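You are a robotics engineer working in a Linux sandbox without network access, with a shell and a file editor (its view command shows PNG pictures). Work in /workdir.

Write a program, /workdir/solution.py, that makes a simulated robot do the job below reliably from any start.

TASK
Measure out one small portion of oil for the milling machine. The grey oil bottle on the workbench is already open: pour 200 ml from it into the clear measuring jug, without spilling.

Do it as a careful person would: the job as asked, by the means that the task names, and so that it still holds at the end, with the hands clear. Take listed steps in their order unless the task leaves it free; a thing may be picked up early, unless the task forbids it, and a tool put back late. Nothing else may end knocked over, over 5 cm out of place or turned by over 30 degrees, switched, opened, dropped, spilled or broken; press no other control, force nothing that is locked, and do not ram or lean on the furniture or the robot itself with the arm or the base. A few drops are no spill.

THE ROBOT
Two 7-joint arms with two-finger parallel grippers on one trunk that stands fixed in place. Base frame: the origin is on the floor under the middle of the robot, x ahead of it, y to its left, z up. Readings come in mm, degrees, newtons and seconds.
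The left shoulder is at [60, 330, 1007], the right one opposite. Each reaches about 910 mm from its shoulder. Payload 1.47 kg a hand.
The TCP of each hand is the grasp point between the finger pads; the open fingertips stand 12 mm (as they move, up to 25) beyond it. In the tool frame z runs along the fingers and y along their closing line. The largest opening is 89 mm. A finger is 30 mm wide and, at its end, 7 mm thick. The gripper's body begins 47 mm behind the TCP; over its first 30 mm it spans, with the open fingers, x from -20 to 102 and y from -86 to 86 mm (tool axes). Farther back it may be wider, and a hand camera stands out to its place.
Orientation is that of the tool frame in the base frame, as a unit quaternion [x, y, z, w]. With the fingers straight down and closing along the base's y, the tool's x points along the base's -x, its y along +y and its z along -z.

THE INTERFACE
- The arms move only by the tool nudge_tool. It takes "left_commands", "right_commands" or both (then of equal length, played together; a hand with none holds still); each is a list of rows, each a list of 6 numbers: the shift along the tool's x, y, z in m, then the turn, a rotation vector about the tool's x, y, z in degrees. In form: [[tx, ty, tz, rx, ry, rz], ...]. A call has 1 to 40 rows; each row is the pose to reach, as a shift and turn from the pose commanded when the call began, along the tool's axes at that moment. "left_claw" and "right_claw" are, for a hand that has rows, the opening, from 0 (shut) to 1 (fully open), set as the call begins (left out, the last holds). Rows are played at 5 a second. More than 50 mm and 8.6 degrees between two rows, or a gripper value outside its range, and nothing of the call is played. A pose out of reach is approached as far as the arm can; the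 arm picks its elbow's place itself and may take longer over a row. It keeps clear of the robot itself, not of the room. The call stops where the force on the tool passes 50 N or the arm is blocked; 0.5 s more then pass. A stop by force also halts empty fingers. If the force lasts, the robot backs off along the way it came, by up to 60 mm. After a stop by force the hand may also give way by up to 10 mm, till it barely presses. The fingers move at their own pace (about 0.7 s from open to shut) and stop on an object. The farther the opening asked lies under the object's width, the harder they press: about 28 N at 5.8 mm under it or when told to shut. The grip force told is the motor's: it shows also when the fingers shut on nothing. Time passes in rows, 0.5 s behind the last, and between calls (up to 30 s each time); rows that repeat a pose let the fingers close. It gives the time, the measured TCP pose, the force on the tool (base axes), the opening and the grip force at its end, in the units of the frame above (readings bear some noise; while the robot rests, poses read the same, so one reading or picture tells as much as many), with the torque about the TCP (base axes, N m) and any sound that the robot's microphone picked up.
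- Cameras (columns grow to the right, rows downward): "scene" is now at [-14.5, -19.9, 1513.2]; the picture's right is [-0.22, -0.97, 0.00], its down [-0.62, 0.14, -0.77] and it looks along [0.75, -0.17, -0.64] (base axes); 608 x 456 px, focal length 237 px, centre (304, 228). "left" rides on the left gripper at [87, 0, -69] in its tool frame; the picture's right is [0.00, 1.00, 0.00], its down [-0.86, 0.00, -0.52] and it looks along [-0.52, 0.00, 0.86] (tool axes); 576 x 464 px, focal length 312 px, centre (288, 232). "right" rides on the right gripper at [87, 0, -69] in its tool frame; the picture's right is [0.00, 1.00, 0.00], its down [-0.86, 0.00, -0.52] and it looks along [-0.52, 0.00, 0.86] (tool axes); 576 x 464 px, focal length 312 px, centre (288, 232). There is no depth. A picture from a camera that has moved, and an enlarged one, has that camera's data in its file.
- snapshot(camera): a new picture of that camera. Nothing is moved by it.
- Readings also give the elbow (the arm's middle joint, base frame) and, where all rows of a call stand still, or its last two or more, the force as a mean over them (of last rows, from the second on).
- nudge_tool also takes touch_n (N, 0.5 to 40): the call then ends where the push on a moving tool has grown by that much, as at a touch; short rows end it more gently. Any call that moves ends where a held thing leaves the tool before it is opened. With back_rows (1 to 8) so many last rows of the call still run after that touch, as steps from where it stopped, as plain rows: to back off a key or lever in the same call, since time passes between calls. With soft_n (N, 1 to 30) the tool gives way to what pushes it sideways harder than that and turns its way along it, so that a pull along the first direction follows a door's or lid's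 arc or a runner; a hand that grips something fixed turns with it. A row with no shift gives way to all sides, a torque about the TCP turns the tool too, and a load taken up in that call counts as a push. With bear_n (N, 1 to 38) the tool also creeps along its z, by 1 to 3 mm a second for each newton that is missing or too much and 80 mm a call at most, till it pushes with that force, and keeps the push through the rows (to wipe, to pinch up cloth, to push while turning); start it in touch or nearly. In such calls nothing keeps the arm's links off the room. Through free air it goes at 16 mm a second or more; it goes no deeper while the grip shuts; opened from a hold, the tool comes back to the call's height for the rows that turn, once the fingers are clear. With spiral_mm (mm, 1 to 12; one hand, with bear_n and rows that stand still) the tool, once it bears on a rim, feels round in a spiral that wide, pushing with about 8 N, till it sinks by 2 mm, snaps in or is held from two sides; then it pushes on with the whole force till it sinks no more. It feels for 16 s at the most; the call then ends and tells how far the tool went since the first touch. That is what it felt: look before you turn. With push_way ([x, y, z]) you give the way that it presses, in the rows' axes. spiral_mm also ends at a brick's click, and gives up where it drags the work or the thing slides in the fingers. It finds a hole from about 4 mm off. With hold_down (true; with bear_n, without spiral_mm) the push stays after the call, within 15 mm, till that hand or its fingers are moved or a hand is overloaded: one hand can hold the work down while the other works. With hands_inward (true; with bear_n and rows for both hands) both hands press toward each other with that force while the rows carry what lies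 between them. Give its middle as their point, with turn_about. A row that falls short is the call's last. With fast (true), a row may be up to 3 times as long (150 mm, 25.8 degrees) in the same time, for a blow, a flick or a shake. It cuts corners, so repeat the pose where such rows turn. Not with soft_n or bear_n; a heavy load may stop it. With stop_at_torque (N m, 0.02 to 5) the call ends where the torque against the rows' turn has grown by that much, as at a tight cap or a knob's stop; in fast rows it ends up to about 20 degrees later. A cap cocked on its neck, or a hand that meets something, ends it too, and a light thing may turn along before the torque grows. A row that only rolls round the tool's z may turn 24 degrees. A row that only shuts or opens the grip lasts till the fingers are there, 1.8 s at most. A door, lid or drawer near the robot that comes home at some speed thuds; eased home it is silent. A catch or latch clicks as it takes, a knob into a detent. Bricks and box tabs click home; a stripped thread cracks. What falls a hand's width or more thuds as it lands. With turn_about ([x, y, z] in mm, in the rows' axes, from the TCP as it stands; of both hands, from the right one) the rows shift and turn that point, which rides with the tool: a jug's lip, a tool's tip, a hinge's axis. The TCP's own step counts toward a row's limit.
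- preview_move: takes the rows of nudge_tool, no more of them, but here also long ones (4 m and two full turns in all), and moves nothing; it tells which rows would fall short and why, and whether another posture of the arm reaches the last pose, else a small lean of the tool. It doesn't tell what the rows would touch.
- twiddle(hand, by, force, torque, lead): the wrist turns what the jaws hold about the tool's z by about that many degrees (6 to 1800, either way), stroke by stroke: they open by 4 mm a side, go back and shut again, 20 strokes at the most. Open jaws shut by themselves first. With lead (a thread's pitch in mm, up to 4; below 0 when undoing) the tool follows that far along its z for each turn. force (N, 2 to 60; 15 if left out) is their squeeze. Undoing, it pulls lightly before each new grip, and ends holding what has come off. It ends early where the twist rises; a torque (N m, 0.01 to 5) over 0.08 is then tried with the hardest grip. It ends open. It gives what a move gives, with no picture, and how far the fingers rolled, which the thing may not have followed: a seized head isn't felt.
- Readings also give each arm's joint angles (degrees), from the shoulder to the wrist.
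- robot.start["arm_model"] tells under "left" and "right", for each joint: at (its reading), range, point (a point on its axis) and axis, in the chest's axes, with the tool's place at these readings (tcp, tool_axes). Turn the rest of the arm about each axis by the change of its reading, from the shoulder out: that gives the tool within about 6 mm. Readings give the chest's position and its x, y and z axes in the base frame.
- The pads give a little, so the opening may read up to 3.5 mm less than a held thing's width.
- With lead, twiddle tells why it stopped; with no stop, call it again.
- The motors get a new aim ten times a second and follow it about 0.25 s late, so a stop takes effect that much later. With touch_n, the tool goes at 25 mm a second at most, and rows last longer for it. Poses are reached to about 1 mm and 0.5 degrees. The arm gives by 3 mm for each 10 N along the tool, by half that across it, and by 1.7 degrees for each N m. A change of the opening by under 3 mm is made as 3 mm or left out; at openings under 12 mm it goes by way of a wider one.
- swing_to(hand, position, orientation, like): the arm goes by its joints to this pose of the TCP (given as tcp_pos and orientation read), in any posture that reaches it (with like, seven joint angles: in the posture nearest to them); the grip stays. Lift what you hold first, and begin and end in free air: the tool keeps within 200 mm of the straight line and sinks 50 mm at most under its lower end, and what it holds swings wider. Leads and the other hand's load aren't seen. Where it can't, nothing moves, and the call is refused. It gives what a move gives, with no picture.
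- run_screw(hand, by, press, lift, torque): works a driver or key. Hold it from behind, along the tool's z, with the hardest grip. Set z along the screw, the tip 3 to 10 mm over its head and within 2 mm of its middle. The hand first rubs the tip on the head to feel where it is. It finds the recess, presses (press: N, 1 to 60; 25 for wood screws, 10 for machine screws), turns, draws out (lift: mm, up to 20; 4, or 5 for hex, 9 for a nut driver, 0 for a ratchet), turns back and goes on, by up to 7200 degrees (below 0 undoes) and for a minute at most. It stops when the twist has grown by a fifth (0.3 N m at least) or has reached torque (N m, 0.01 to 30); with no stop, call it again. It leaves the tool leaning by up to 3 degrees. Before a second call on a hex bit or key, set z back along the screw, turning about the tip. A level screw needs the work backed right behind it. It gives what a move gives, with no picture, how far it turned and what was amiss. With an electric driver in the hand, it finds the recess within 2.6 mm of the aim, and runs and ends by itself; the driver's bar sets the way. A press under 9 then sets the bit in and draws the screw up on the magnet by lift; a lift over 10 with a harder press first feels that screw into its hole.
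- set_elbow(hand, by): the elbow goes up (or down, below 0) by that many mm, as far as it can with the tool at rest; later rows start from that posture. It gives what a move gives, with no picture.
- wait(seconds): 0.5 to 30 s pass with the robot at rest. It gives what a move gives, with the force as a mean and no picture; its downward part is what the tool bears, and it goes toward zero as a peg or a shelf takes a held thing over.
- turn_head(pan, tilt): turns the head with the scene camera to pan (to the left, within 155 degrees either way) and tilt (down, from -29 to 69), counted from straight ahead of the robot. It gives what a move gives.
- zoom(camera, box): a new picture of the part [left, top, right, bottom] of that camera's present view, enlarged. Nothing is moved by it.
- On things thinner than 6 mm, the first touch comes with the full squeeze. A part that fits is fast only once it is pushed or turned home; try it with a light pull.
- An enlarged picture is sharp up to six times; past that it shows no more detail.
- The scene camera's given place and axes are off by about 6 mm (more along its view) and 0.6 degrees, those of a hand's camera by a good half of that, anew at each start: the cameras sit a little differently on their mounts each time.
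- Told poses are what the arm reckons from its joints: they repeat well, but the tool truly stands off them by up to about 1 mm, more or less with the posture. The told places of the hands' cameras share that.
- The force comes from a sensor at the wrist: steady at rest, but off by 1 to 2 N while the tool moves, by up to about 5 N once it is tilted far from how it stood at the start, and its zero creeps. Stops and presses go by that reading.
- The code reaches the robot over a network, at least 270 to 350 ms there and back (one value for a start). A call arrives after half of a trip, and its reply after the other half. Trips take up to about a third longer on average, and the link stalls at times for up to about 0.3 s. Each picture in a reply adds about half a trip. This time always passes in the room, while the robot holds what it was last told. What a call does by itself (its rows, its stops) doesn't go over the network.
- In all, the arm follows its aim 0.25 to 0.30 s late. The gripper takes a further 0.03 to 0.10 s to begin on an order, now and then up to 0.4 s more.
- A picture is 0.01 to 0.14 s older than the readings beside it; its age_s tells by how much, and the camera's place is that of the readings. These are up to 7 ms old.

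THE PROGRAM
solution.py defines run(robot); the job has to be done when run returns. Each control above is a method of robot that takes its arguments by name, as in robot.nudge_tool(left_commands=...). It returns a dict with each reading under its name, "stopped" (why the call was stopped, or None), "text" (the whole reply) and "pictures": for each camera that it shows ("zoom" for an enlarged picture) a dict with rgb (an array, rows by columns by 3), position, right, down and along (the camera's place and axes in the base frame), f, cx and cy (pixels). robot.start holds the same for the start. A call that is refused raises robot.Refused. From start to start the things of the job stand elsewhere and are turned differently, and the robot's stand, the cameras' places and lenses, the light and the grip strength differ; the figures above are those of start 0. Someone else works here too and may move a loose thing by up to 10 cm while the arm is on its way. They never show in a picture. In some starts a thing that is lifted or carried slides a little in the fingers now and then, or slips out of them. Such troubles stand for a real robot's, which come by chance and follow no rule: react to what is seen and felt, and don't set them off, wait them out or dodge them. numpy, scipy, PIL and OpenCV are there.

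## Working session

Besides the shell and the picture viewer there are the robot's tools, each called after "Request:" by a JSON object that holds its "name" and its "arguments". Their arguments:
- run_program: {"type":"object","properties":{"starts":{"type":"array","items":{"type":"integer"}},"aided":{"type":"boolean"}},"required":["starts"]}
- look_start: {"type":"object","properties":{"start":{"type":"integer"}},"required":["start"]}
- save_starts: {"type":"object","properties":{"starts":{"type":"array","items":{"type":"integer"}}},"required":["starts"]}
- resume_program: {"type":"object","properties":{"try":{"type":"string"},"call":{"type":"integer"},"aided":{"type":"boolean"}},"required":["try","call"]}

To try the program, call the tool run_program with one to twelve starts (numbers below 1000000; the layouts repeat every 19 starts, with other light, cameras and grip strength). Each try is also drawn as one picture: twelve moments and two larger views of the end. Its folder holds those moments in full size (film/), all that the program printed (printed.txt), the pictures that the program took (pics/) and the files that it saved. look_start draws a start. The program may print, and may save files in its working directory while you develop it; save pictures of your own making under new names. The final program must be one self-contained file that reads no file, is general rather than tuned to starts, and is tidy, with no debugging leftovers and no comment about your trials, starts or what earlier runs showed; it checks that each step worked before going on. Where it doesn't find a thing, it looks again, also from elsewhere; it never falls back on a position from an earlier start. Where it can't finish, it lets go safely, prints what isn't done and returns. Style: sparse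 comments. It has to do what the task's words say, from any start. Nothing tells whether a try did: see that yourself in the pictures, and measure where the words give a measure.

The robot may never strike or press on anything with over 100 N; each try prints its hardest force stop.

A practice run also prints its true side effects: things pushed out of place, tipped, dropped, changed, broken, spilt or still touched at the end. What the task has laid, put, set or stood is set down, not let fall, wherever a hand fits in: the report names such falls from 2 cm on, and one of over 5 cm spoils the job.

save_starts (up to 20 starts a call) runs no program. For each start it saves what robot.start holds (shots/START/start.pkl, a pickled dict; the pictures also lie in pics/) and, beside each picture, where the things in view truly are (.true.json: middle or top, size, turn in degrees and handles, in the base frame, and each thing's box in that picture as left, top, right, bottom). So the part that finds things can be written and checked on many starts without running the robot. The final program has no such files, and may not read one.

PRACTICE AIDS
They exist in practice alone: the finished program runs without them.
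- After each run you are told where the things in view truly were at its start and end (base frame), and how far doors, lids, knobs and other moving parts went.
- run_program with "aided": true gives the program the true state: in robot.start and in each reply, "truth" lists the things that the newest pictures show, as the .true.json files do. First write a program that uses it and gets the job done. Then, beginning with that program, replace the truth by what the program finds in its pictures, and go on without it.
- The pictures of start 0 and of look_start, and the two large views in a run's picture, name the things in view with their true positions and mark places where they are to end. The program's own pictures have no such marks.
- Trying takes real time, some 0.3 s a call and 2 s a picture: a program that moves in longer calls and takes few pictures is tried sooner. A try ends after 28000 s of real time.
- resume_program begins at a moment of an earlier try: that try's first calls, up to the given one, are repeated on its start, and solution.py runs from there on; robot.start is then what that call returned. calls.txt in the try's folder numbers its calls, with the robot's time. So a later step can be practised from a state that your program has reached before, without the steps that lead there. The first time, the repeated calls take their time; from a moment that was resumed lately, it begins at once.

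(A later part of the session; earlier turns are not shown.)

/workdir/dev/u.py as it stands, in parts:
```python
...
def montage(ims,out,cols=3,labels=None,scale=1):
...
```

```bash
cd /workdir/dev; cat p7_job.py
```

```text
# ---------------------------------------------------------------- the oil

# What the bottle can hold at each tilt.
TILTS = np.array([50, 60, 65, 70, 73, 76, 79, 91, 96, 105])
CAPACITY_ML = np.array([990, 950, 920, 874, 835, 778, 687, 142, -30, -200])


def tilt_keeping(ml):
    return float(np.interp(-ml, -CAPACITY_ML, TILTS))


def oil_in(jug, view):
    """The volume in the jug, from the far edge of the oil's surface; a puddle counts as a little."""
    away = jug[:3, 3] - view.eye
    arc = np.degrees(np.arctan2(away[1], away[0])) + np.linspace(-55, 55, 45)
    z = np.arange(-2, 70, 0.25)
    blue = view.sample(view.log[..., 2], jug_wall(arc, z[:, None], 3.0) + jug[:3, 3] + z[:, None, None] * (jug[:3, 2] - UP))
    step = ndimage.gaussian_filter1d(np.median(blue[8:] - blue[:-8], axis=1), 1.5)
    k = 1 + step[1:-1].argmax()
    floor = placed(jug, jug_wall(np.arange(0, 360, 10), 4.0, np.arange(10, 50, 5)[:, None]))
    yellow = (view.sample(view.tint, floor)[..., 1] - view.wood[1] > 0.15).mean()
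    if step[k] < 0.15:
        return 30 * yellow
    return max(30 * yellow, np.interp(z[k + 4] + 0.25 * peak(step[k - 1:k + 2]), MARK_HEIGHTS, MARK_ML))


# ---------------------------------------------------------------- the job

HOME = {"right": (pose(aim(10, 35), [480, -400, 1250]), [5, -40, 0, 130, 0, 40, 0]),
        "left": (pose(aim(-10, 35), [480, 320, 1250]), [12, -40, 0, 130, 0, 40, 0])}


class JugMoved(Setback):
    pass


class Hold:
    """The bottle in a hand, where it may slide down and pitch between the pads."""
    SLIPS = np.stack(np.meshgrid(np.arange(-4.5, 50, 1.5), np.arange(-12, 13), [-3, -1.5, 0, 1.5, 3]), -1).reshape(-1, 3)

    def __init__(self, arm, grasp):
        self.arm, self.grasp, self.slip, self.weight = arm, grasp, np.zeros(3), 0.0
        self.held = np.linalg.inv(grasp.tool)

    def mouth(self):
        return (self.arm.at @ self.held @ np.r_[LIP, 1])[:3]

    def track(self, view):
        slips = self.SLIPS[np.all(np.abs(self.SLIPS - self.slip - [6, 0, 0]) < [16, 7, 9], axis=1)]
        down, pitch, aside = slips.T
        helds = (pose(rot([0, 1, 0], pitch), np.outer(aside, [0, 1, 0])) @ np.linalg.inv(self.grasp.tool)
                 @ pose(np.eye(3), np.outer(-down, UP)))
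        strength = edge_strength(view, self.arm.at @ helds)
        k = (strength - np.abs(slips - self.slip) @ [0.004, 0.012, 0.005]).argmax()
        if strength[k] > max(0.5, np.median(strength) + 0.22):
            self.slip, self.held = slips[k], helds[k]
        return strength[k], np.median(strength)

    def move(self, bottles, **options):
        self.arm.go(bottles @ np.linalg.inv(self.held), **options)


class Eyes:
    def __init__(self, robot, arms):
        self.robot, self.arms = robot, arms
        self.mounts, self.wood, self.head = {}, {}, None

    def view(self, pic, camera):
        view = View(pic, camera, self.mounts.get(camera, np.zeros(6)), self.wood.get(camera))
        for arm in self.arms.values():
            if arm.name != camera:
                view.hide(*arm.chain.balls(arm.q, arm.width < 70))
        return view

    def snap(self, camera):
        return self.view(self.robot.snapshot(camera=camera)["pictures"][camera], camera)

    def turn(self, pan):
        self.robot.turn_head(pan=pan, tilt=38)
        self.head = self.snap("scene")

    def zoom(self, at, half):
        """The head's view of what lies within about half mm of a point."""
        size = np.array(self.head.rgb.shape[1::-1])
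        box = size * np.clip(2 * half * self.head.scale(at) / size[1], 1 / 6, 1)
        corner = np.clip(self.head.pixel(at) - box / 2, 0, size - box)
        reply = self.robot.zoom(camera="scene", box=np.r_[corner, corner + box].round().astype(int).tolist())
        return self.view(reply["pictures"]["zoom"], "scene")

    def tune(self, views, level):
        level, self.mounts = calibrate(views, level)
        self.wood = {v.camera: wood_tint(v, level) for v in views}
        return level

    def adjust(self, views):
        for v in views:
            v.seat(self.mounts[v.camera])
            v.wood = self.wood[v.camera]


class Job:
    def __init__(self, robot):
        self.robot = robot
        self.arms = {name: Arm(robot, name) for name in HOME}
        self.eyes = Eyes(robot, self.arms)
        self.room = self.plan = self.bottle = self.origin = None
        self.hold = self.reach = self.heading = None
        self.tilt, self.poured, self.measured = 0.0, 0.0, False

    # ------------------------------------------------------------ looking

    def hover(self, ahead, inward):
        """Moves both hands to an offset from their resting places."""
        goals = {arm: shifted(HOME[arm.name][0], [ahead, side * dy, 0])
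                 for arm, side, dy in zip(self.arms.values(), (1, -1), inward)}
        count = int(max(gap(arm.T, T)[0] for arm, T in goals.items()) / 45) + 1
        reply = self.robot.nudge_tool(**{f"{arm.name}_commands": arm.rows(blend(arm.T, T, shares(count)))
                                         for arm, T in goals.items()})
        for arm, T in goals.items():
            arm.note(reply)
            arm.T = arm.at if arm.stopped else T
        if reply["stopped"]:
            raise Setback(f"the arms were held up ({reply['stopped']})")

    def survey(self, attempt):
        """Finds the bench, the bottle, the jug and all that is in the way; each attempt looks from elsewhere."""
        eyes, aside = self.eyes, (0, 1, -1)[attempt % 3]
        hands = []
        for ahead, inward in ((0, (0, 60)), (70, (0, 60)), (70, (200, 230)), (0, (200, 230))):
            self.hover(ahead, np.array(inward) + [30 * aside, -30 * aside])
            hands.append([eyes.snap(name) for name in self.arms])
        self.hover(0, (0, 0))
        eyes.turn(-3 + 10 * aside)
        middle = eyes.zoom(np.array([720, -20 + 120 * aside, 930]), 330)
        views = [middle, *hands[0], *hands[2]]
        level = eyes.tune(views, 880.0)
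        eyes.adjust([eyes.head, middle, *np.ravel(hands)])
        bottle = find_bottle(views, level)
        if bottle is None:
            raise Setback("no standing bottle is seen")
        jugs = (find_jug(eyes.zoom(guess[:3, 3] + 70 * UP, 125), level, guess) for guess in jug_guesses(middle, level, 3))
        jug = next((jug for jug in jugs if jug is not None), None)
        if jug is None:
            raise Setback("the jug isn't seen")
        clouds = [stereo(a, b, level) for first, second in ((0, 1), (3, 2)) for a, b in zip(hands[first], hands[second])]
        self.room = Room(clouds, views + [eyes.head], level, bottle, jug)
        self.plan, self.bottle = Planner(self.arms, self.room, eyes.head.eye), bottle

    def bottle_views(self, arm):
        return [self.eyes.snap(arm.name), self.eyes.zoom(self.bottle[:3, 3] + 110 * UP, 200)]

    def watch_bottle(self, arm, refine):
        """Checks that the bottle still stands where it was seen."""
        views = self.bottle_views(arm)
        T, share = fit_bottle(views, self.bottle, (10, 10, 0, 0, 0, 10))
        far, turn = gap(T, self.bottle)
        if share < 0.3 or far > 12 or turn > 10:
            found = find_bottle(views, self.room.level, self.bottle)
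            self.bottle = self.bottle if found is None else found
            raise Setback("the bottle isn't where it was")
        if refine:
            self.bottle = T

    def jug_view(self):
        return self.eyes.zoom(self.room.jug[:3, 3] + 110 * UP, 125)

    def watch_jug(self):
        """Checks, unless it's hidden, that the jug stands where it was seen; gives the picture."""
        room, view = self.room, self.jug_view()
        T, match = fit_jug(view, room.jug, room.level)
        if match > 0.78:
            room.jug = T
        elif match < 0.5:
            wider = self.eyes.zoom(room.jug[:3, 3] + 70 * UP, 200)
            T = find_jug(wider, room.level, room.jug)
            if T is not None and gap(T, room.jug)[0] > 6:
                room.jug = T
                raise JugMoved("the jug has been moved")
        return view, match

    def watch_hold(self):
        self.hold.track(self.eyes.zoom(self.hold.mouth() - 60 * UP, 150))

    # ------------------------------------------------------------ handling

    def swing(self, arm, T, like):
        *via, like = self.plan.swing_way(arm, like, self.bottle) if self.plan else [like]
        for q in via:
            arm.swing(arm.chain.forward(q[None])[0][0], q)
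        arm.swing(T, like)

    def park(self, arm):
        T, like = HOME[arm.name]
        like = arm.chain.solve(T, np.array([like], float), 20)[0][0]
        if gap(arm.T, T)[0] > 3 or np.abs(arm.q - like).max() > 30:
            self.swing(arm, T, like)

    def take(self, arm, grasp, posture):
        self.swing(arm, self.bottle @ grasp.above, posture)
        self.reach = arm, grasp, self.bottle
        for stage in (grasp.before, blend(grasp.before, grasp.tool, shares(2))[0]):
            self.watch_bottle(arm, True)
            arm.go(line(arm.T, self.bottle @ stage, 35))
        self.watch_bottle(arm, False)
        arm.go(line(arm.T, self.bottle @ grasp.tool, 14))
        self.watch_bottle(arm, False)
        arm.rest(0.8)
        unladen = arm.force[2]
        arm.grip(0)
        if abs(arm.width - grasp.width) > 6:
            raise Setback("the fingers didn't close on the bottle")
        self.origin = self.bottle if self.origin is None else self.origin
        self.hold = Hold(arm, grasp)
        self.hold.move(line(self.bottle, shifted(self.bottle, LIFT * UP), 5))
        arm.rest(1.2)
        self.hold.weight = unladen - arm.force[2]
        if self.hold.weight < 1.5:
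            raise Setback("the bottle didn't come up")
        self.watch_hold()

    def carry(self, bottle):
        hold = self.hold
        for leg in self.plan.route(hold.arm, bottle @ np.linalg.inv(hold.held), hold.held):
            hold.move(leg)
            self.watch_hold()
            self.watch_jug()
        self.tilt = 0.0

    def put_down(self, spot):
        hold, arm = self.hold, self.hold.arm
        self.carry(shifted(spot, LIFT * UP))
        path = line(shifted(spot, LIFT * UP), shifted(spot, -16 * UP), 1.2)
        arm.play(path @ np.linalg.inv(hold.held), touch_n=3)
        if not arm.stopped:
            raise Setback("the bottle didn't meet the bench")
        self.bottle, self.hold, self.reach = spot, None, (arm, hold.grasp, arm.T @ np.linalg.inv(hold.grasp.tool))
        self.withdraw()
        self.watch_bottle(arm, True)
        self.park(arm)

    def withdraw(self):
        """Opens the hand and takes it out the way it went in."""
        arm, grasp, bottle = self.reach
        arm.grip(1)
        way = bottle @ grasp.way_in
        nearest = int(np.argmin([gap(T, arm.T)[0] for T in way]))
        self.reach = None
        for T in (way[min(nearest, 3)], way[0]):
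            arm.go(line(arm.T, T, 30))

    def move_bottle(self, spots, costs):
        arm, grasp, posture, spot = self.plan.transfer(self.bottle, spots, costs)
        self.take(arm, grasp, posture)
        self.put_down(spot)

    # ------------------------------------------------------------ pouring

    def tip(self, tilt, step, after=0):
        """Tilts the bottle over the jug, by at most step degrees a row, after so many rows at rest."""
        tilts = self.tilt + (tilt - self.tilt) * np.r_[np.zeros(after), shares(int(abs(tilt - self.tilt) / step) + 1)]
        self.tilt = max(self.tilt, tilt)
        self.hold.move(np.array([pouring(self.room.jug, self.heading, t) for t in tilts]) @ self.hold.grasp.facing)
        self.tilt = tilt

    def read(self):
        view = self.jug_view()
        self.hold.track(view)
        return oil_in(self.room.jug, view)

    def dose(self, content):
        """Lets oil run until the jug, with what is still on its way, holds the target."""
        arm, kept = self.hold.arm, content + 30
        history = [(arm.time, self.poured)]
        self.tip(tilt_keeping(kept), 2.5)
        first = self.poured
        while self.tilt < TILTS[-1]:
            ml = self.read()
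            history.append((arm.time, ml))
            (then, before), cycle = history[max(len(history) - 3, 0)], history[-1][0] - history[-2][0]
            flow = max((ml - before) / max(arm.time - then, 1), 0)
            missing = TARGET_ML - ml - 1.6 * flow
            self.log("dose", arm.time, self.tilt, kept, ml, flow, arm.force)
            if missing < flow * cycle:
                self.tip(self.tilt - 22, 5.5, int(max(missing, 0) / max(flow, 1) / 0.2))
                return
            wanted = np.clip(missing / 6, 6, 15)
            kept -= 30 if ml < first + 5 else np.clip(flow * cycle + 3 * (wanted - flow), -25, 35)
            self.tip(tilt_keeping(kept), 2.5)
        raise Setback("the bottle runs dry")

    def bring_to_jug(self):
        hold = self.hold
        self.watch_jug()
        cost, self.heading = self.plan.rate_pours(hold.arm, hold.arm.T, hold.held @ hold.grasp.facing, hold.arm.q)
        if cost == np.inf:
            raise Setback("the jug can't be reached with this hold")
        self.carry(pouring(self.room.jug, self.heading, 0) @ hold.grasp.facing)
        self.tip(45, 3.5)
        self.watch_hold()
        self.poured = oil_in(self.room.jug, self.watch_jug()[0])

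    def pour(self):
        try:
            self.bring_to_jug()
        except JugMoved:
            self.bring_to_jug()
        self.dose((self.hold.weight - 0.6) / 0.0095)
        self.hold.arm.rest(3)
        self.poured = self.read()
        self.log("poured", self.poured)
        self.measured = True
        self.tip(45, 4)
        self.watch_hold()
        self.tip(0, 4)
        self.watch_hold()

    # ------------------------------------------------------------ the whole

    def work(self, attempt):
        for arm in self.arms.values():
            self.park(arm)
        self.survey(attempt)
        if not self.measured:
            hold = self.plan.pouring_hold(self.bottle)
            if hold is None:
                self.move_bottle(*self.plan.free_spots(self.bottle))
                hold = self.plan.pouring_hold(self.bottle)
            if hold is None:
                raise Setback("the bottle can't be held for pouring")
            self.take(self.arms["left"], *hold)
            self.pour()
            self.put_down(self.bottle)
            self.log("final", oil_in(self.room.jug, self.watch_jug()[0]))
        if gap(self.bottle, self.origin)[0] > 20 or abs(wrap(yaw_of(self.bottle) - yaw_of(self.origin), 180)) > 15:
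            self.move_bottle(self.origin[None], np.zeros(1))

    def recover(self):
        hold = self.hold
        if hold and hold.arm.width > hold.grasp.width - 8:
            if self.tilt > 45:
                self.tip(45, 5)
            self.put_down(self.bottle)
        elif hold:
            self.hold, self.reach = None, (hold.arm, hold.grasp, hold.arm.T @ np.linalg.inv(hold.grasp.tool))
        if self.reach:
            self.withdraw()


def run(robot):
    job = Job(robot)
    for attempt in range(4):
        try:
            job.work(attempt)
            print(f"Done: about {job.poured:.0f} ml of oil are in the jug.")
            return
        except (Setback, robot.Refused) as trouble:
            print(f"Setback: {trouble}.")
            job.log("setback", str(trouble))
            job.recover()
```

```bash
cd /workdir/dev; cat hooks.py exp1.py dry.py rv.py; ls ../runs/011_start9 ../runs/011_start9/pics | head -120
```

```text
# ---- development hooks
import pickle as _pk, time as _tm
_F = open("log.txt", "w")
np.set_printoptions(precision=1, suppress=True, linewidth=200)
def _log(*a):
    print(*[round(float(x), 2) if isinstance(x, (float, np.floating)) else x for x in a], file=_F, flush=True)
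Job.log = staticmethod(_log)
_TRUTH = {}
_VIEWS = []
_NOW = {}
def _ps(T):
    return "None" if T is None else "[%.1f %.1f %.1f y%.1f t%.1f]" % (*T[:3, 3], yaw_of(T), np.degrees(np.arccos(min(T[2, 2], 1))))
class _Spy:
    def __init__(s, r): s.r = r; s.start = r.start; s.Refused = r.Refused; s.n = 0
    def __getattr__(s, name):
        def f(**k):
            s.n += 1
            r = getattr(s.r, name)(**k)
            for t in r.get("truth") or []:
                key = (t["centre"], t.get("yaw"), t.get("tilt"))
                old = _TRUTH.get(t["name"]); _NOW[t["name"]] = key
                if t["name"] == "way oil bottle" and _JOB[0] and _JOB[0].hold: continue
                if old is None and ("bottle" in t["name"] or "jug" in t["name"]) or old is not None and (np.abs(np.array(old[0]) - key[0]).max() > 1.5 or abs((old[1] or 0) - (key[1] or 0)) > 1.5):
                    _log("   TRUTH", t["name"], key)
                _TRUTH[t["name"]] = key if old is None or np.abs(np.array(old[0]) - key[0]).max() > 1.5 or abs((old[1] or 0) - (key[1] or 0)) > 1.5 else old
            if name in ("nudge_tool", "swing_to", "wait"):
                for h in ("left", "right"):
                    if h + "_commands" in k and len(k) < 4 and not ("left_commands" in k and "right_commands" in k) or k.get("hand") == h:
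                        _log("  #%d" % s.n, name, h, len(k.get(h + "_commands", [])), r["time"], np.array(r[h + "_tcp_pos"]), np.array(r[h + "_joint angles"]).round().astype(int), "F", np.array(r[h + "_wrist_force"]), "M", r[h + "_moment"], r[h + "_grip_width"], r["stopped"] or "", [l for l in r["text"].split("\n") if "sound" in l or "heard" in l] or "")
            _SPY[0] = s.n
            return r
        return f
_SPY = [0]
def _wrap(cls, name, after):
    old = getattr(cls, name) if cls else globals()[name]
    def f(*a, **k):
        t = _tm.process_time(); r = old(*a, **k); after(r, a, _tm.process_time() - t); return r
    setattr(cls, name, f) if cls else globals().__setitem__(name, f)
def _keep(v, a, t):
    v.n = _SPY[0]
    _VIEWS.append(dict(n=v.n, camera=v.camera, mount=a[0].mounts.get(v.camera), wood=v.wood, q={k: (x.q, x.width, x.at) for k, x in a[0].arms.items()}, f=v.f, centre=v.centre,
                       jug=_JOB[0].room.jug if _JOB[0].room else None, bottle=_JOB[0].bottle, held=_JOB[0].hold and _JOB[0].hold.held, grasp=_JOB[0].hold and _JOB[0].hold.grasp.tool, tilt=_JOB[0].tilt, time=max(x.time for x in a[0].arms.values()), level=_JOB[0].room.level if _JOB[0].room else None))
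    _pk.dump(_VIEWS, open("views.pkl", "wb"))
_JOB = [None]
_wrap(Job, "__init__", lambda r, a, t: _JOB.__setitem__(0, a[0]))
_wrap(Eyes, "view", _keep)
_wrap(Job, "survey", lambda r, a, t: (_log("survey", t, a[0].room.level, a[0].room.front, a[0].room.left, _ps(a[0].bottle), _ps(a[0].room.jug)), _pk.dump((a[0].room.__dict__, a[0].bottle), open("room%d.pkl" % a[1], "wb"))))
_wrap(None, "fit_bottle", lambda r, a, t: len(a[0]) < 3 and _log(" fit_bottle", a[0][0].n, _ps(a[1]), "->", _ps(r[0]), r[1]))
_wrap(None, "fit_jug", lambda r, a, t: _log(" fit_jug", a[0].n, _ps(r[0]), r[1]))
_wrap(Job, "take", lambda r, a, t: _log("taken", a[1].name, "neck" if a[2].by_neck else "side", a[2].heading, "weight", a[0].hold.weight))
_wrap(Planner, "pouring_hold", lambda r, a, t: _log("pouring_hold", r is not None, t))
_wrap(Planner, "transfer", lambda r, a, t: _log("transfer", r[0].name, r[1].by_neck, _ps(r[3]), t))
_wrap(Hold, "track", lambda r, a, t: _log(" track", a[1].n, a[0].slip, *r, (a[0].arm.at @ a[0].held @ [0, 0, 111.5, 1])[:3], _NOW.get("way oil bottle")))
_run = run
def run(robot):
    _run(_Spy(robot))
class _End(Exception): pass
_LAY = {1: (561, -144), 7: (613, -6), 9: (539, -13), 12: (541, -59), 10: (559, 133), 15: (657, 17)}
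def _which(job):
    return min(_LAY, key=lambda k: np.linalg.norm(job.bottle[:2, 3] - _LAY[k]))
def _shift_jug(job):
    arm, J = job.arms["left"], job.room.jug
    R = aim(-50, 45)
    T = pose(R, J[:3, 3] + 139 * J[:3, 2] + 56 * flat(220) - 6 * flat(-50))
    above = shifted(T, 70 * UP)
    qs = arm.chain.elbow_up(np.array([above]), SEEDS[:1])
    _log("jug pose", qs[0], job.plan.clearance(arm, qs, job.bottle))
    job.swing(arm, above, qs[0])
    arm.grip(0.4)
    job.eyes.snap("left")
    arm.go(line(arm.T, T, 10))
    job.eyes.snap("left"); job.jug_view()
    arm.rest(1); f0 = arm.force
    arm.grip(0)
    arm.go(line(arm.T, shifted(T, 12 * UP), 4))
    arm.rest(1); _log("jug weight", arm.force - f0, arm.width); job.jug_view()
    arm.go(line(arm.T, shifted(T, [0, -32, 12]), 8))
    arm.play(line(arm.T, shifted(T, [0, -32, -8]), 0.8), touch_n=2.5)
    job.jug_view()
    arm.grip(0.4)
    arm.go(line(arm.T, shifted(arm.T, 70 * UP), 15))
    arm.grip(1)
    job.room.jug = shifted(J, [0, -32, 0])
    job.park(arm)
    job.room.jug = find_jug(job.jug_view(), job.room.level, job.room.jug)
_sv = Job.survey
def _survey(self, attempt):
    global TARGET_ML
    _sv(self, attempt)
    if attempt == 0:
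        self.which = _which(self)
        if self.which in (9, 12, 15): _shift_jug(self)
        if self.which == 7: TARGET_ML = 50.0
Job.survey = _survey
_ds = Job.dose
def _dose(self, c):
    _ds(self, c - 60)
    if self.which in (1, 7):
        if self.which == 7: self.hold.arm.rest(25)
        _log("end", self.read()); raise _End
Job.dose = _dose
_run2 = run
def run(robot):
    try: _run2(robot)
    except _End: pass
    j = _JOB[0]; j.eyes.zoom(j.room.jug[:3, 3] + [0, 130, 0], 150); j.eyes.snap("left")
Job.dose = lambda self, content: None
import glob,pickle,sys,re
from u import *
for _f in ('p1_base','p2_vis','p3_things','p4_room','p5_arm','p6_plan','p7_job'): exec(compile(open(f'/workdir/dev/{_f}.py').read(),_f,'exec'))
class Rb: pass
def runviews(d):
    d='/workdir/runs/'+d
    M=pickle.load(open(d+'/views.pkl','rb')); fs=sorted(glob.glob(d+'/pics/*.png'))
    fs=[f for f in fs if not f.split('/')[-1].startswith('000_')]
    assert len(fs)==len(M),(len(fs),len(M))
    return {m['n']:dict(m,file=f) for m,f in zip(M,fs)}
_CH={}
def chain(n):
    if n not in _CH: _CH[n]=Chain(pickle.load(open('/workdir/shots/0/start.pkl','rb')),n)
    return _CH[n]
def mkview(m,hide=True):
    v=View(load(m['file']),m['camera'],np.zeros(6) if m['mount'] is None else m['mount'],m['wood'])
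    for n,(q,w,at) in m['q'].items():
        if n!=m['camera'] and hide: v.hide(*chain(n).balls(q,w<70))
    return v
def drawb(v,T,im=None,col=(0,255,0)):
    im=v.rgb.copy() if im is None else im
    X,n=outline(v,T,4)
    for u in v.pixel(placed(T,X)): cv2.circle(im,(int(np.clip(u[0],-99,999)),int(np.clip(u[1],-99,999))),1,col,-1)
    return im
def shade(v): return (v.rgb*np.where(v.free>0,1,0.6)[...,None]).astype(np.uint8)
../runs/011_start9:
calls.txt
film
film.png
log.txt
pics
printed.txt
room0.pkl
solution.py
views.pkl

../runs/011_start9/pics:
000_left.json
000_left.png
000_right.json
000_right.png
000_scene.json
000_scene.png
005_right.json
005_right.png
006_left.json
006_left.png
008_right.json
008_right.png
009_left.json
009_left.png
012_right.json
012_right.png
013_left.json
013_left.png
016_right.json
016_right.png
017_left.json
017_left.png
020_scene.json
020_scene.png
021_zoom.json
021_zoom.png
022_zoom.json
022_zoom.png
026_left.json
026_left.png
029_left.json
029_left.png
030_zoom.json
030_zoom.png
036_zoom.json
036_zoom.png
040_zoom.json
040_zoom.png
047_zoom.json
047_zoom.png
050_left.json
050_left.png
051_zoom.json
051_zoom.png
053_left.json
053_left.png
054_zoom.json
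054_zoom.png
057_left.json
057_left.png
058_zoom.json
058_zoom.png
060_left.json
060_left.png
061_zoom.json
061_zoom.png
068_zoom.json
068_zoom.png
069_zoom.json
069_zoom.png
072_zoom.json
072_zoom.png
073_zoom.json
073_zoom.png
074_zoom.json
074_zoom.png
077_zoom.json
077_zoom.png
078_zoom.json
078_zoom.png
080_zoom.json
080_zoom.png
082_zoom.json
082_zoom.png
084_zoom.json
084_zoom.png
085_zoom.json
085_zoom.png
088_zoom.json
088_zoom.png
091_zoom.json
091_zoom.png
093_zoom.json
093_zoom.png
095_zoom.json
095_zoom.png
097_zoom.json
097_zoom.png
100_zoom.json
100_zoom.png
102_zoom.json
102_zoom.png
104_zoom.json
104_zoom.png
106_zoom.json
106_zoom.png
109_zoom.json
109_zoom.png
111_zoom.json
111_zoom.png
113_zoom.json
113_zoom.png
115_zoom.json
115_zoom.png
119_zoom.json
119_zoom.png
121_zoom.json
121_zoom.png
```

```bash
cd /workdir/runs; for s in 9 12 15; do echo == $s; sed -n 1,45p 011_start$s/log.txt | cut -c1-220; cat 011_start$s/printed.txt; done | grep -v "nudge_tool right" | head -120
```

```text
== 9
   TRUTH way oil bottle ([539.0, -13.0, 991.0], 115.0, 0)
   TRUTH measuring jug ([698.0, 204.0, 954.0], -91.0, 2)
  #1 swing_to right 0 3.2 [ 480.2 -400.6 1249.9] [ 11 -45 -19 132   4  38 -21] F [0.1 0.2 0.2] M [-0.08, 0.08, 0.02] 88.9  
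  #2 swing_to left 0 7.0 [ 479.5  320.2 1250. ] [ 12 -45  -9 134   1  35  -9] F [-0.9  0.5  0.9] M [-0.01, 0.03, -0.05] 88.9  
 fit_jug 19 [701.3 222.2 882.6 y0.2 t1.7] 0.88
survey 5.05 878.32 510.0 600.0 [543.5 -11.3 878.3 y116.0 t0.0] [701.3 222.2 882.6 y0.2 t1.7]
jug pose [  5.8   3.7   0.  106.7  45.5  43.8 -70.8] [47.6]
  #20 swing_to left 0 31.4 [ 656.1  186.8 1091.5] [  8   4  -2 107  46  44 -71] F [-0.3  0.6  1.4] M [0.05, 0.07, -0.03] 88.9  
  #21 nudge_tool left 5 33.7 [ 656.1  186.5 1091.6] [  8   4  -2 107  46  44 -71] F [-0.4  0.6  1.3] M [0.04, 0.06, -0.03] 35.1  
  #23 nudge_tool left 7 36.6 [ 655.3  187.2 1020.7] [  8   7  -1 113  54  37 -81] F [-0.3  0.6  1.5] M [0.07, 0.08, -0.02] 35.1  
   TRUTH measuring jug ([698.0, 207.0, 954.0], -88.0, 2)
  #27 nudge_tool left 5 41.8 [ 655.4  187.3 1021.8] [  8   7  -1 113  54  37 -81] F [0.4 1.1 2.6] M [0.18, -0.07, -0.02] 9.0  
   TRUTH measuring jug ([697.0, 205.0, 963.0], -88.0, 3)
  #28 nudge_tool left 3 43.3 [ 655.9  186.7 1032.8] [  8   6  -1 112  52  38 -79] F [-0.2  0.8 -0.2] M [0.04, 0.1, -0.04] 8.6  
jug weight [ 0.1  0.2 -1.9] 8.6
   TRUTH measuring jug ([697.0, 173.0, 963.0], -88.0, 3)
   TRUTH microfibre cloth ([694.0, 388.0, 883.0], None, None)
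  #31 nudge_tool left 4 47.5 [ 655.6  154.8 1033.3] [ 10   7   1 112  51  35 -76] F [-0.3  1.  -0.4] M [0.03, 0.11, -0.03] 8.6  
   TRUTH measuring jug ([697.0, 173.0, 955.0], -88.0, 3)
  #32 nudge_tool left 25 51.3 [ 655.5  155.1 1024.3] [ 10   8   1 112  53  34 -78] F [-0.3  0.6  1.5] M [0.1, 0.03, -0.04] 8.6 stopped in row 15 (left hand): the force on the tool changed by as much as was asked; the com
   TRUTH measuring jug ([693.0, 171.0, 953.0], -88.0, 2)
  #34 nudge_tool left 5 54.0 [ 655.7  155.1 1024.4] [ 10   8   1 112  53  34 -78] F [-0.5  0.7  1.4] M [0.05, 0.06, -0.02] 35.5  
  #35 nudge_tool left 5 55.8 [ 656.4  155.5 1095. ] [ 10   4   0 106  44  42 -67] F [-0.5  0.6  1.2] M [0.05, 0.04, -0.02] 35.5  
  #36 nudge_tool left 5 58.4 [ 656.3  155.2 1095. ] [ 10   4   0 106  44  42 -67] F [-0.4  0.6  1.3] M [0.06, 0.06, -0.03] 88.9  
  #37 swing_to left 0 60.9 [ 479.6  320.2 1249.8] [ 12 -45  -9 134   0  36  -9] F [-0.7  0.6  0.6] M [-0.02, 0.02, -0.07] 88.9  
 fit_jug 38 [694.5 188.8 883.4 y3.0 t1.7] 0.89
pouring_hold True 0.32
  #39 swing_to left 0 66.0 [ 486.2  105.9 1126.9] [ -2   1  -3 128 -89 -64  54] F [-0.4  0.8  2.3] M [0.28, 0.14, -0.03] 88.9  
 fit_bottle 40 [543.5 -11.3 878.3 y116.0 t0.0] -> [539.7 -11.4 878.3 y116.9 t0.0] 0.67
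  #42 nudge_tool left 4 69.0 [480.2 104.5 996.3] [ -1  15  -2 142 -74 -67  23] F [-0.5  0.8  2.3] M [0.28, 0.14, -0.01] 88.9  
 fit_bottle 43 [539.7 -11.4 878.3 y116.9 t0.0] -> [541.4 -11.7 878.3 y119.0 t0.0] 0.74
  #45 nudge_tool left 2 72.2 [503.9  56.6 982.8] [  4  19   3 139 -62 -63  20] F [-0.6  0.7  2. ] M [0.23, 0.12, 0.01] 88.9  
 fit_bottle 46 [541.4 -11.7 878.3 y119.0 t0.0] -> [542.6 -11.9 878.3 y119.6 t0.0] 0.76
  #48 nudge_tool left 4 75.1 [529.9  10.2 968.5] [  7  25   6 132 -56 -59  18] F [-0.5  1.1  2.2] M [0.25, 0.15, -0.04] 88.9  
 fit_bottle 49 [541.4 -11.7 878.3 y119.0 t0.0] -> [543.1 -12.1 878.3 y117.9 t0.0] 0.65
   TRUTH way oil bottle ([544.0, -12.0, 992.0], 117.0, 0)
  #52 nudge_tool left 5 80.3 [529.    9.9 969.2] [  7  25   6 132 -56 -59  18] F [-1.2 -1.3  4.8] M [0.28, 0.12, -0.04] 57.3  
  #53 nudge_tool left 5 83.1 [529.1   9.3 989.9] [  7  22   6 132 -58 -57  21] F [-0.6  0.9 -4.3] M [0.38, 0.21, -0.01] 57.3  
 track 55 [-4.5  0.  -1.5] 0.78 0.44 [ 542.2  -11.  1016. ] ([544.0, -13.0, 1012.0], 117.0, 1)
taken left side 180 weight 6.44
 fit_jug 56 [694.6 188.9 883.5 y3.0 t1.7] 0.8
  #57 nudge_tool left 12 90.2 [ 542.8  116.9 1055. ] [ -6  17   1 121 -85 -65  43] F [-0.4  0.8 -4.2] M [0.41, 0.2, -0.01] 57.3  
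 track 58 [-4.5 -1.  -1.5] 0.8 0.39 [ 554.6   95.4 1080.6] ([557.0, 94.0, 1077.0], 114.0, 1)
 fit_jug 59 [694.3 189.1 883.9 y3.4 t1.7] 0.02
 fit_jug 60 [571.6 236.6 879.7 y-6.7 t0.9] 0.21
Done: about 182 ml of oil are in the jug.
== 12
   TRUTH way oil bottle ([541.0, -59.0, 991.0], -70.0, 0)
   TRUTH measuring jug ([698.0, 104.0, 954.0], -91.0, 2)
  #1 swing_to right 0 3.4 [ 480.  -400.  1249.3] [ 12 -44 -19 132   4  38 -21] F [-0.1  0.8 -0.1] M [-0.05, -0.01, -0.08] 88.7  
  #2 swing_to left 0 7.0 [ 479.9  319.6 1249.4] [ 11 -45  -9 134   0  35  -8] F [-0.7 -0.7 -0.2] M [0.06, -0.05, 0.08] 88.7  
 fit_jug 19 [696.9 122.7 884.0 y0.6 t1.9] 0.92
survey 5.44 880.22 500.0 500.0 [540.7 -57.4 880.2 y110.4 t0.0] [696.9 122.7 884.0 y0.6 t1.9]
jug pose [ 17.5   6.4   0.  105.   40.7  35.6 -59.2] [47.5]
  #20 swing_to left 0 31.7 [ 652.6   86.  1092.2] [ 19   6  -1 105  41  36 -59] F [-0.2 -0.1 -0.1] M [0.0, -0.02, 0.02] 88.7  
  #21 nudge_tool left 5 34.0 [ 652.3   87.4 1093.1] [ 19   6  -1 105  41  36 -59] F [-0.5 -0.2 -0.2] M [0.02, -0.06, 0.05] 36.0  
  #23 nudge_tool left 7 36.7 [ 652.2   87.2 1022.1] [ 18  10   1 111  50  28 -70] F [-0.2  0.1  0.2] M [0.02, 0.0, 0.0] 36.0  
   TRUTH measuring jug ([697.0, 106.0, 953.0], -87.0, 1)
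  #27 nudge_tool left 5 41.9 [ 652.4   87.2 1022.6] [ 18  10   1 111  50  28 -70] F [0.3 0.  0.5] M [0.07, -0.1, 0.01] 8.8  
   TRUTH measuring jug ([693.0, 104.0, 964.0], -86.0, 3)
   TRUTH microfibre cloth ([697.0, 317.0, 883.0], None, None)
  #28 nudge_tool left 3 44.1 [ 651.4   87.2 1035.2] [ 18   9   1 110  49  29 -68] F [-0.1  0.1 -2. ] M [-0.04, 0.01, 0.01] 8.5  
jug weight [-0.1  0.1 -1.8] 8.5
   TRUTH measuring jug ([693.0, 72.0, 964.0], -86.0, 3)
   TRUTH microfibre cloth ([692.0, 287.0, 883.0], None, None)
  #31 nudge_tool left 4 48.3 [ 651.5   54.9 1036. ] [ 20  11   2 108  46  27 -63] F [-0.3  0.3 -2. ] M [-0.03, 0.01, 0.03] 8.5  
   TRUTH measuring jug ([693.0, 72.0, 955.0], -86.0, 3)
  #32 nudge_tool left 25 52.1 [ 651.8   55.3 1026.6] [ 20  12   2 109  47  26 -65] F [-0.4 -0.1  0.4] M [0.09, -0.06, 0.02] 8.5 stopped in row 15 (left hand): the force on the tool changed by as much as was asked; the co
   TRUTH measuring jug ([690.0, 71.0, 954.0], -87.0, 2)
  #34 nudge_tool left 5 54.6 [ 651.8   55.2 1026.6] [ 20  12   2 109  47  26 -65] F [-0.4 -0.3 -0.2] M [0.02, -0.05, 0.06] 35.7  
  #35 nudge_tool left 5 56.5 [ 651.7   55.1 1096.3] [ 21   8   0 103  38  34 -54] F [-0.1 -0.2 -0.4] M [0.0, -0.01, 0.03] 35.7  
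  #36 nudge_tool left 5 58.8 [ 651.8   55.3 1096.4] [ 21   8   0 103  38  34 -54] F [-0.3 -0.2 -0.4] M [-0.01, -0.05, 0.04] 88.7  
  #37 swing_to left 0 61.1 [ 480.1  320.1 1250.2] [ 11 -45  -9 134   1  36  -9] F [-0.5 -0.1  0. ] M [0.02, -0.03, 0.02] 88.7  
 fit_jug 38 [687.9 89.3 883.0 y4.4 t1.9] 0.92
pouring_hold True 0.37
  #39 swing_to left 0 65.6 [ 495.2   64.6 1128.9] [  4   6  -3 120 -89 -64  57] F [-0.6 -0.4 -0.2] M [0.0, -0.01, 0.1] 88.7  
 fit_bottle 40 [540.7 -57.4 880.2 y110.4 t0.0] -> [541.6 -57.1 880.2 y110.1 t0.0] 0.8
  #42 nudge_tool left 4 68.3 [496.6  65.4 999. ] [  3  21  -2 131 -78 -67  29] F [-0.8 -0.6 -0.2] M [0.0, -0.03, 0.14] 88.7  
 fit_bottle 43 [541.6 -57.1 880.2 y110.1 t0.0] -> [541.4 -57.0 880.2 y109.8 t0.0] 0.8
  #45 nudge_tool left 2 70.6 [515.5  15.4 984.5] [  7  26   2 126 -72 -63  28] F [-0.2 -0.3 -0.3] M [-0.01, 0.0, 0.04] 88.7  
 fit_bottle 46 [541.4 -57.0 880.2 y109.8 t0.0] -> [541.5 -57.3 880.2 y109.6 t0.0] 0.82
  #48 nudge_tool left 4 73.3 [533.7 -34.3 970.1] [ 10  32   5 119 -67 -58  27] F [-0.4 -0.2 -0.2] M [-0.01, -0.01, 0.08] 88.7  
 fit_bottle 49 [541.4 -57.0 880.2 y109.8 t0.0] -> [541.6 -57.8 880.2 y110.5 t0.0] 0.64
  #52 nudge_tool left 5 78.3 [532.7 -34.8 971.1] [ 10  32   5 119 -67 -58  26] F [-1.4 -0.2  3. ] M [-0.05, -0.03, 0.0] 57.1  
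  #53 nudge_tool left 5 80.2 [533.2 -34.4 992.7] [ 10  29   5 118 -70 -57  31] F [-0.4 -0.1 -7.4] M [0.17, 0.06, 0.06] 57.1  
 track 55 [0. 0. 0.] 0.8 0.47 [ 541.3  -57.2 1014. ] ([542.0, -59.0, 1013.0], -70.0, 0)
taken left side 180 weight 7.41
 fit_jug 56 [687.9 89.7 884.0 y4.4 t1.9] 0.66
  #57 nudge_tool left 11 87.0 [ 528.6  123.  1043.3] [ -3  15  -3 128 -81 -66  38] F [-0.3 -0.2 -7.5] M [0.16, 0.08, 0.03] 57.1  
 track 58 [0. 0. 0.] 0.78 0.41 [ 539.7  101.8 1064.9] ([540.0, 100.0, 1064.0], -62.0, 0)
 fit_jug 59 [686.4 89.0 887.7 y4.2 t2.4] -0.01
 fit_jug 60 [745.3 -45.9 881.9 y-40.1 t5.6] 0.27
Done: about 185 ml of oil are in the jug.
== 15
   TRUTH way oil bottle ([657.0, 17.0, 991.0], -53.0, 0)
   TRUTH measuring jug ([798.0, 104.0, 954.0], -91.0, 2)
  #1 swing_to right 0 3.1 [ 480.1 -400.2 1249.8] [ 11 -45 -19 132   4  38 -21] F [-0.2  0.3 -0.1] M [-0.03, -0.02, -0.04] 88.8  
  #2 swing_to left 0 6.7 [ 480.3  320.3 1250.3] [ 11 -45  -9 134   1  36  -9] F [ 0.1  2.9 -0.8] M [-0.26, -0.11, -0.34] 88.8  
 fit_jug 19 [796.0 118.2 885.1 y0.7 t1.9] 0.9
survey 4.99 880.33 600.0 490.0 [657.0 14.7 880.3 y127.2 t0.0] [796.0 118.2 885.1 y0.7 t1.9]
jug pose [ 14.4  26.2   0.   77.9  37.   43.1 -55.7] [29.1]
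  #20 swing_to left 0 31.4 [ 750.5   82.1 1094. ] [ 14  26   0  78  37  43 -56] F [ 0.2  2.6 -0.6] M [-0.31, -0.03, -0.18] 88.8  
  #21 nudge_tool left 5 33.6 [ 750.5   82.2 1094. ] [ 14  26   0  78  37  43 -56] F [-0.1  2.8 -0.7] M [-0.35, -0.06, -0.17] 35.5  
  #23 nudge_tool left 7 36.3 [ 750.4   82.7 1024.6] [ 13  28   3  86  42  35 -63] F [ 0.   3.  -0.5] M [-0.35, -0.06, -0.18] 35.5  
   TRUTH measuring jug ([795.0, 103.0, 954.0], -89.0, 2)
  #27 nudge_tool left 5 41.7 [ 750.7   82.4 1024.3] [ 13  28   3  86  42  34 -63] F [ 0.6  3.5 -0.5] M [-0.32, -0.14, -0.18] 8.9  
   TRUTH measuring jug ([792.0, 101.0, 963.0], -89.0, 3)
   TRUTH microfibre cloth ([797.0, 315.0, 883.0], None, None)
  #28 nudge_tool left 3 43.1 [ 751.    82.8 1036.1] [ 13  28   3  84  41  36 -62] F [ 0.5  2.8 -2.5] M [-0.37, 0.02, -0.21] 8.4  
jug weight [ 0.4 -0.1 -1.8] 8.4
   TRUTH measuring jug ([791.0, 68.0, 963.0], -89.0, 3)
   TRUTH microfibre cloth ([792.0, 283.0, 883.0], None, None)
  #31 nudge_tool left 4 47.0 [ 750.1   50.8 1036.3] [ 16  29   3  82  38  35 -58] F [ 0.1  3.1 -2.2] M [-0.34, -0.01, -0.17] 8.4  
   TRUTH measuring jug ([791.0, 68.0, 955.0], -89.0, 3)
  #32 nudge_tool left 25 50.5 [ 750.4   50.2 1028.2] [ 16  30   3  83  39  34 -59] F [0.1 2.8 0. ] M [-0.22, -0.03, -0.18] 8.4 stopped in row 14 (left hand): the force on the tool changed by as much as was asked; the com
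   TRUTH measuring jug ([787.0, 68.0, 954.0], -89.0, 2)
  #34 nudge_tool left 5 53.3 [ 750.5   50.3 1028.2] [ 16  30   4  83  40  34 -59] F [ 0.   2.7 -0.5] M [-0.31, -0.05, -0.17] 35.5  
  #35 nudge_tool left 5 55.1 [ 750.4   50.7 1097.4] [ 16  28   1  75  34  42 -52] F [ 0.3  2.6 -0.9] M [-0.34, -0.05, -0.18] 35.5  
  #36 nudge_tool left 5 57.4 [ 750.4   50.5 1098.2] [ 16  28   1  75  34  42 -52] F [ 0.4  2.6 -0.9] M [-0.35, -0.03, -0.19] 88.8  
```

```bash
cd /workdir/dev; cat u.py; python -c "
from u import *
import numpy as np
from PIL import Image
d='/workdir/runs/011_start9/pics/'
ims=[np.array(Image.open(d+f).convert('RGB').resize((608,456))) for f in ('022_zoom.png','029_left.png','030_zoom.png','036_zoom.png','040_zoom.png','047_zoom.png')]
Image.fromarray(np.vstack([np.hstack(ims[:3]),np.hstack(ims[3:])])).save('/tmp/m.png')
"
```

```text
import json,numpy as np,cv2
from PIL import Image
np.set_printoptions(precision=1,suppress=True,linewidth=160)
def load(p):
    p=p.replace('.png','')
    d=json.load(open(p+'.json'));d={k:(np.array(v,float) if isinstance(v,list) else v) for k,v in d.items()}
    d['rgb']=np.array(Image.open(p+'.png').convert('RGB'));return d
def ray(pic,u,v):
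    return pic['along']+pic['right']*(u-pic['cx'])/pic['f']+pic['down']*(v-pic['cy'])/pic['f']
def onz(pic,u,v,z):
    r=ray(pic,u,v);return pic['position']+r*(z-pic['position'][2])/r[2]
def project(pic, P):
    d = np.asarray(P, float) - pic['position']
    z = d @ np.array(pic['along'])
    return np.stack([pic['cx'] + pic['f'] * (d @ np.array(pic['right'])) / z, pic['cy'] + pic['f'] * (d @ np.array(pic['down'])) / z], -1)
def montage(ims,out,cols=3,labels=None,scale=1):
    ims=[np.array(Image.open(i).convert('RGB')) if isinstance(i,str) else i for i in ims]
    ims=[np.dstack([i]*3) if i.ndim==2 else i for i in ims]
    if scale!=1: ims=[cv2.resize(i,None,fx=scale,fy=scale,interpolation=cv2.INTER_AREA if scale<1 else cv2.INTER_CUBIC) for i in ims]
    h=max(i.shape[0] for i in ims);w=max(i.shape[1] for i in ims)
    W=np.zeros((h*((len(ims)+cols-1)//cols),w*min(cols,len(ims)),3),np.uint8)
    for k,i in enumerate(ims):
        i=np.ascontiguousarray(i).copy()
        if labels: cv2.putText(i,str(labels[k]),(4,16),0,0.55,(255,0,0),2)
        W[h*(k//cols):h*(k//cols)+i.shape[0],w*(k%cols):w*(k%cols)+i.shape[1]]=i
    Image.fromarray(W).save(out)
```

View /tmp/m.png

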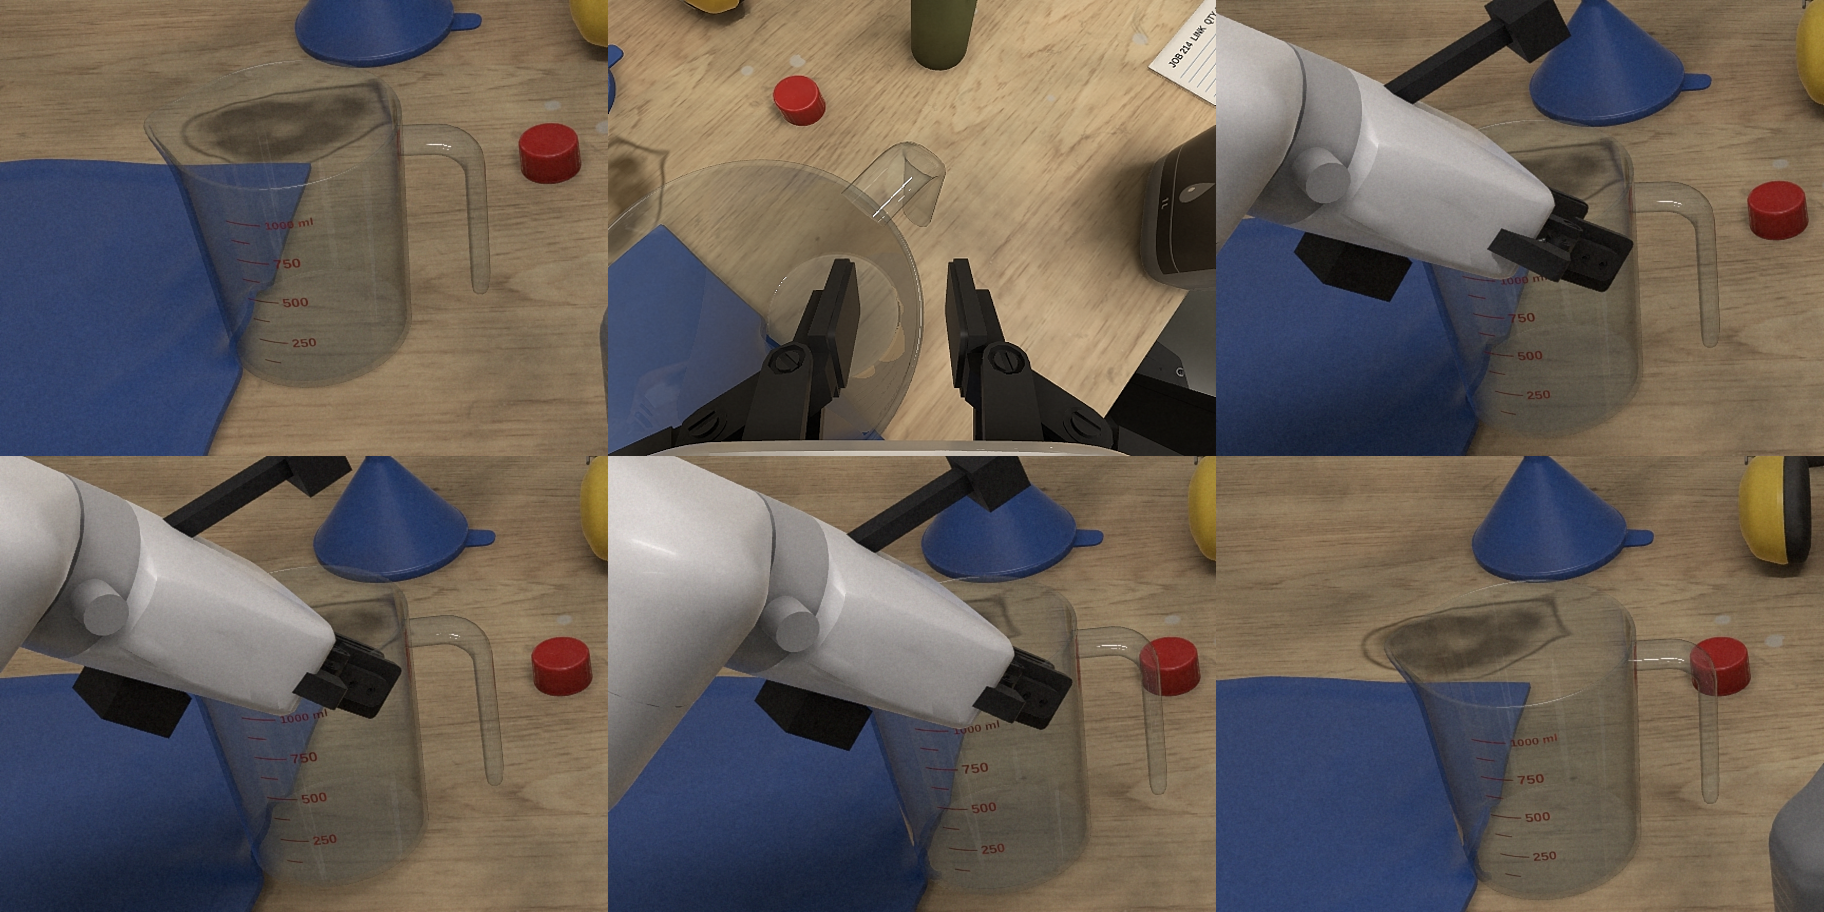

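```bash
cd /workdir/dev; python -c "
from u import *
d='/workdir/runs/011_start9/pics/'
def crop(f,b,s): 
    im=Image.open(d+f).convert('RGB').crop(b); im=np.array(im.resize((s,s),Image.BICUBIC)).astype(float); return np.clip(im*1.6,0,255).astype(np.uint8)
ims=[crop('022_zoom.png',(170,230,370,430),600),crop('036_zoom.png',(190,250,390,450),600),crop('047_zoom.png',(190,250,390,450),600),crop('026_left.png',(100,180,340,420),600),crop('029_left.png',(80,200,320,440),600),crop('121_zoom.png',(170,230,370,430),600)]
montage(ims,'/tmp/m.png')
"; cat ../runs/011_start9/calls.txt | sed -n 20,45p | cut -c1-150
```

```text
20 31.4 s swing_to
21 33.7 s nudge_tool
22 34.1 s snapshot
23 36.6 s nudge_tool
24 37.0 s snapshot
25 37.5 s zoom
26 39.5 s wait
27 41.8 s nudge_tool
28 43.3 s nudge_tool
29 45.2 s wait
30 45.6 s zoom
31 47.5 s nudge_tool
32 51.3 s nudge_tool
33 51.6 s zoom
34 54.0 s nudge_tool
35 55.8 s nudge_tool
36 58.4 s nudge_tool
37 60.9 s swing_to
38 61.3 s zoom
39 66.0 s swing_to
40 66.3 s snapshot
41 66.8 s zoom
42 69.0 s nudge_tool
43 69.4 s snapshot
44 69.9 s zoom
45 72.2 s nudge_tool
```

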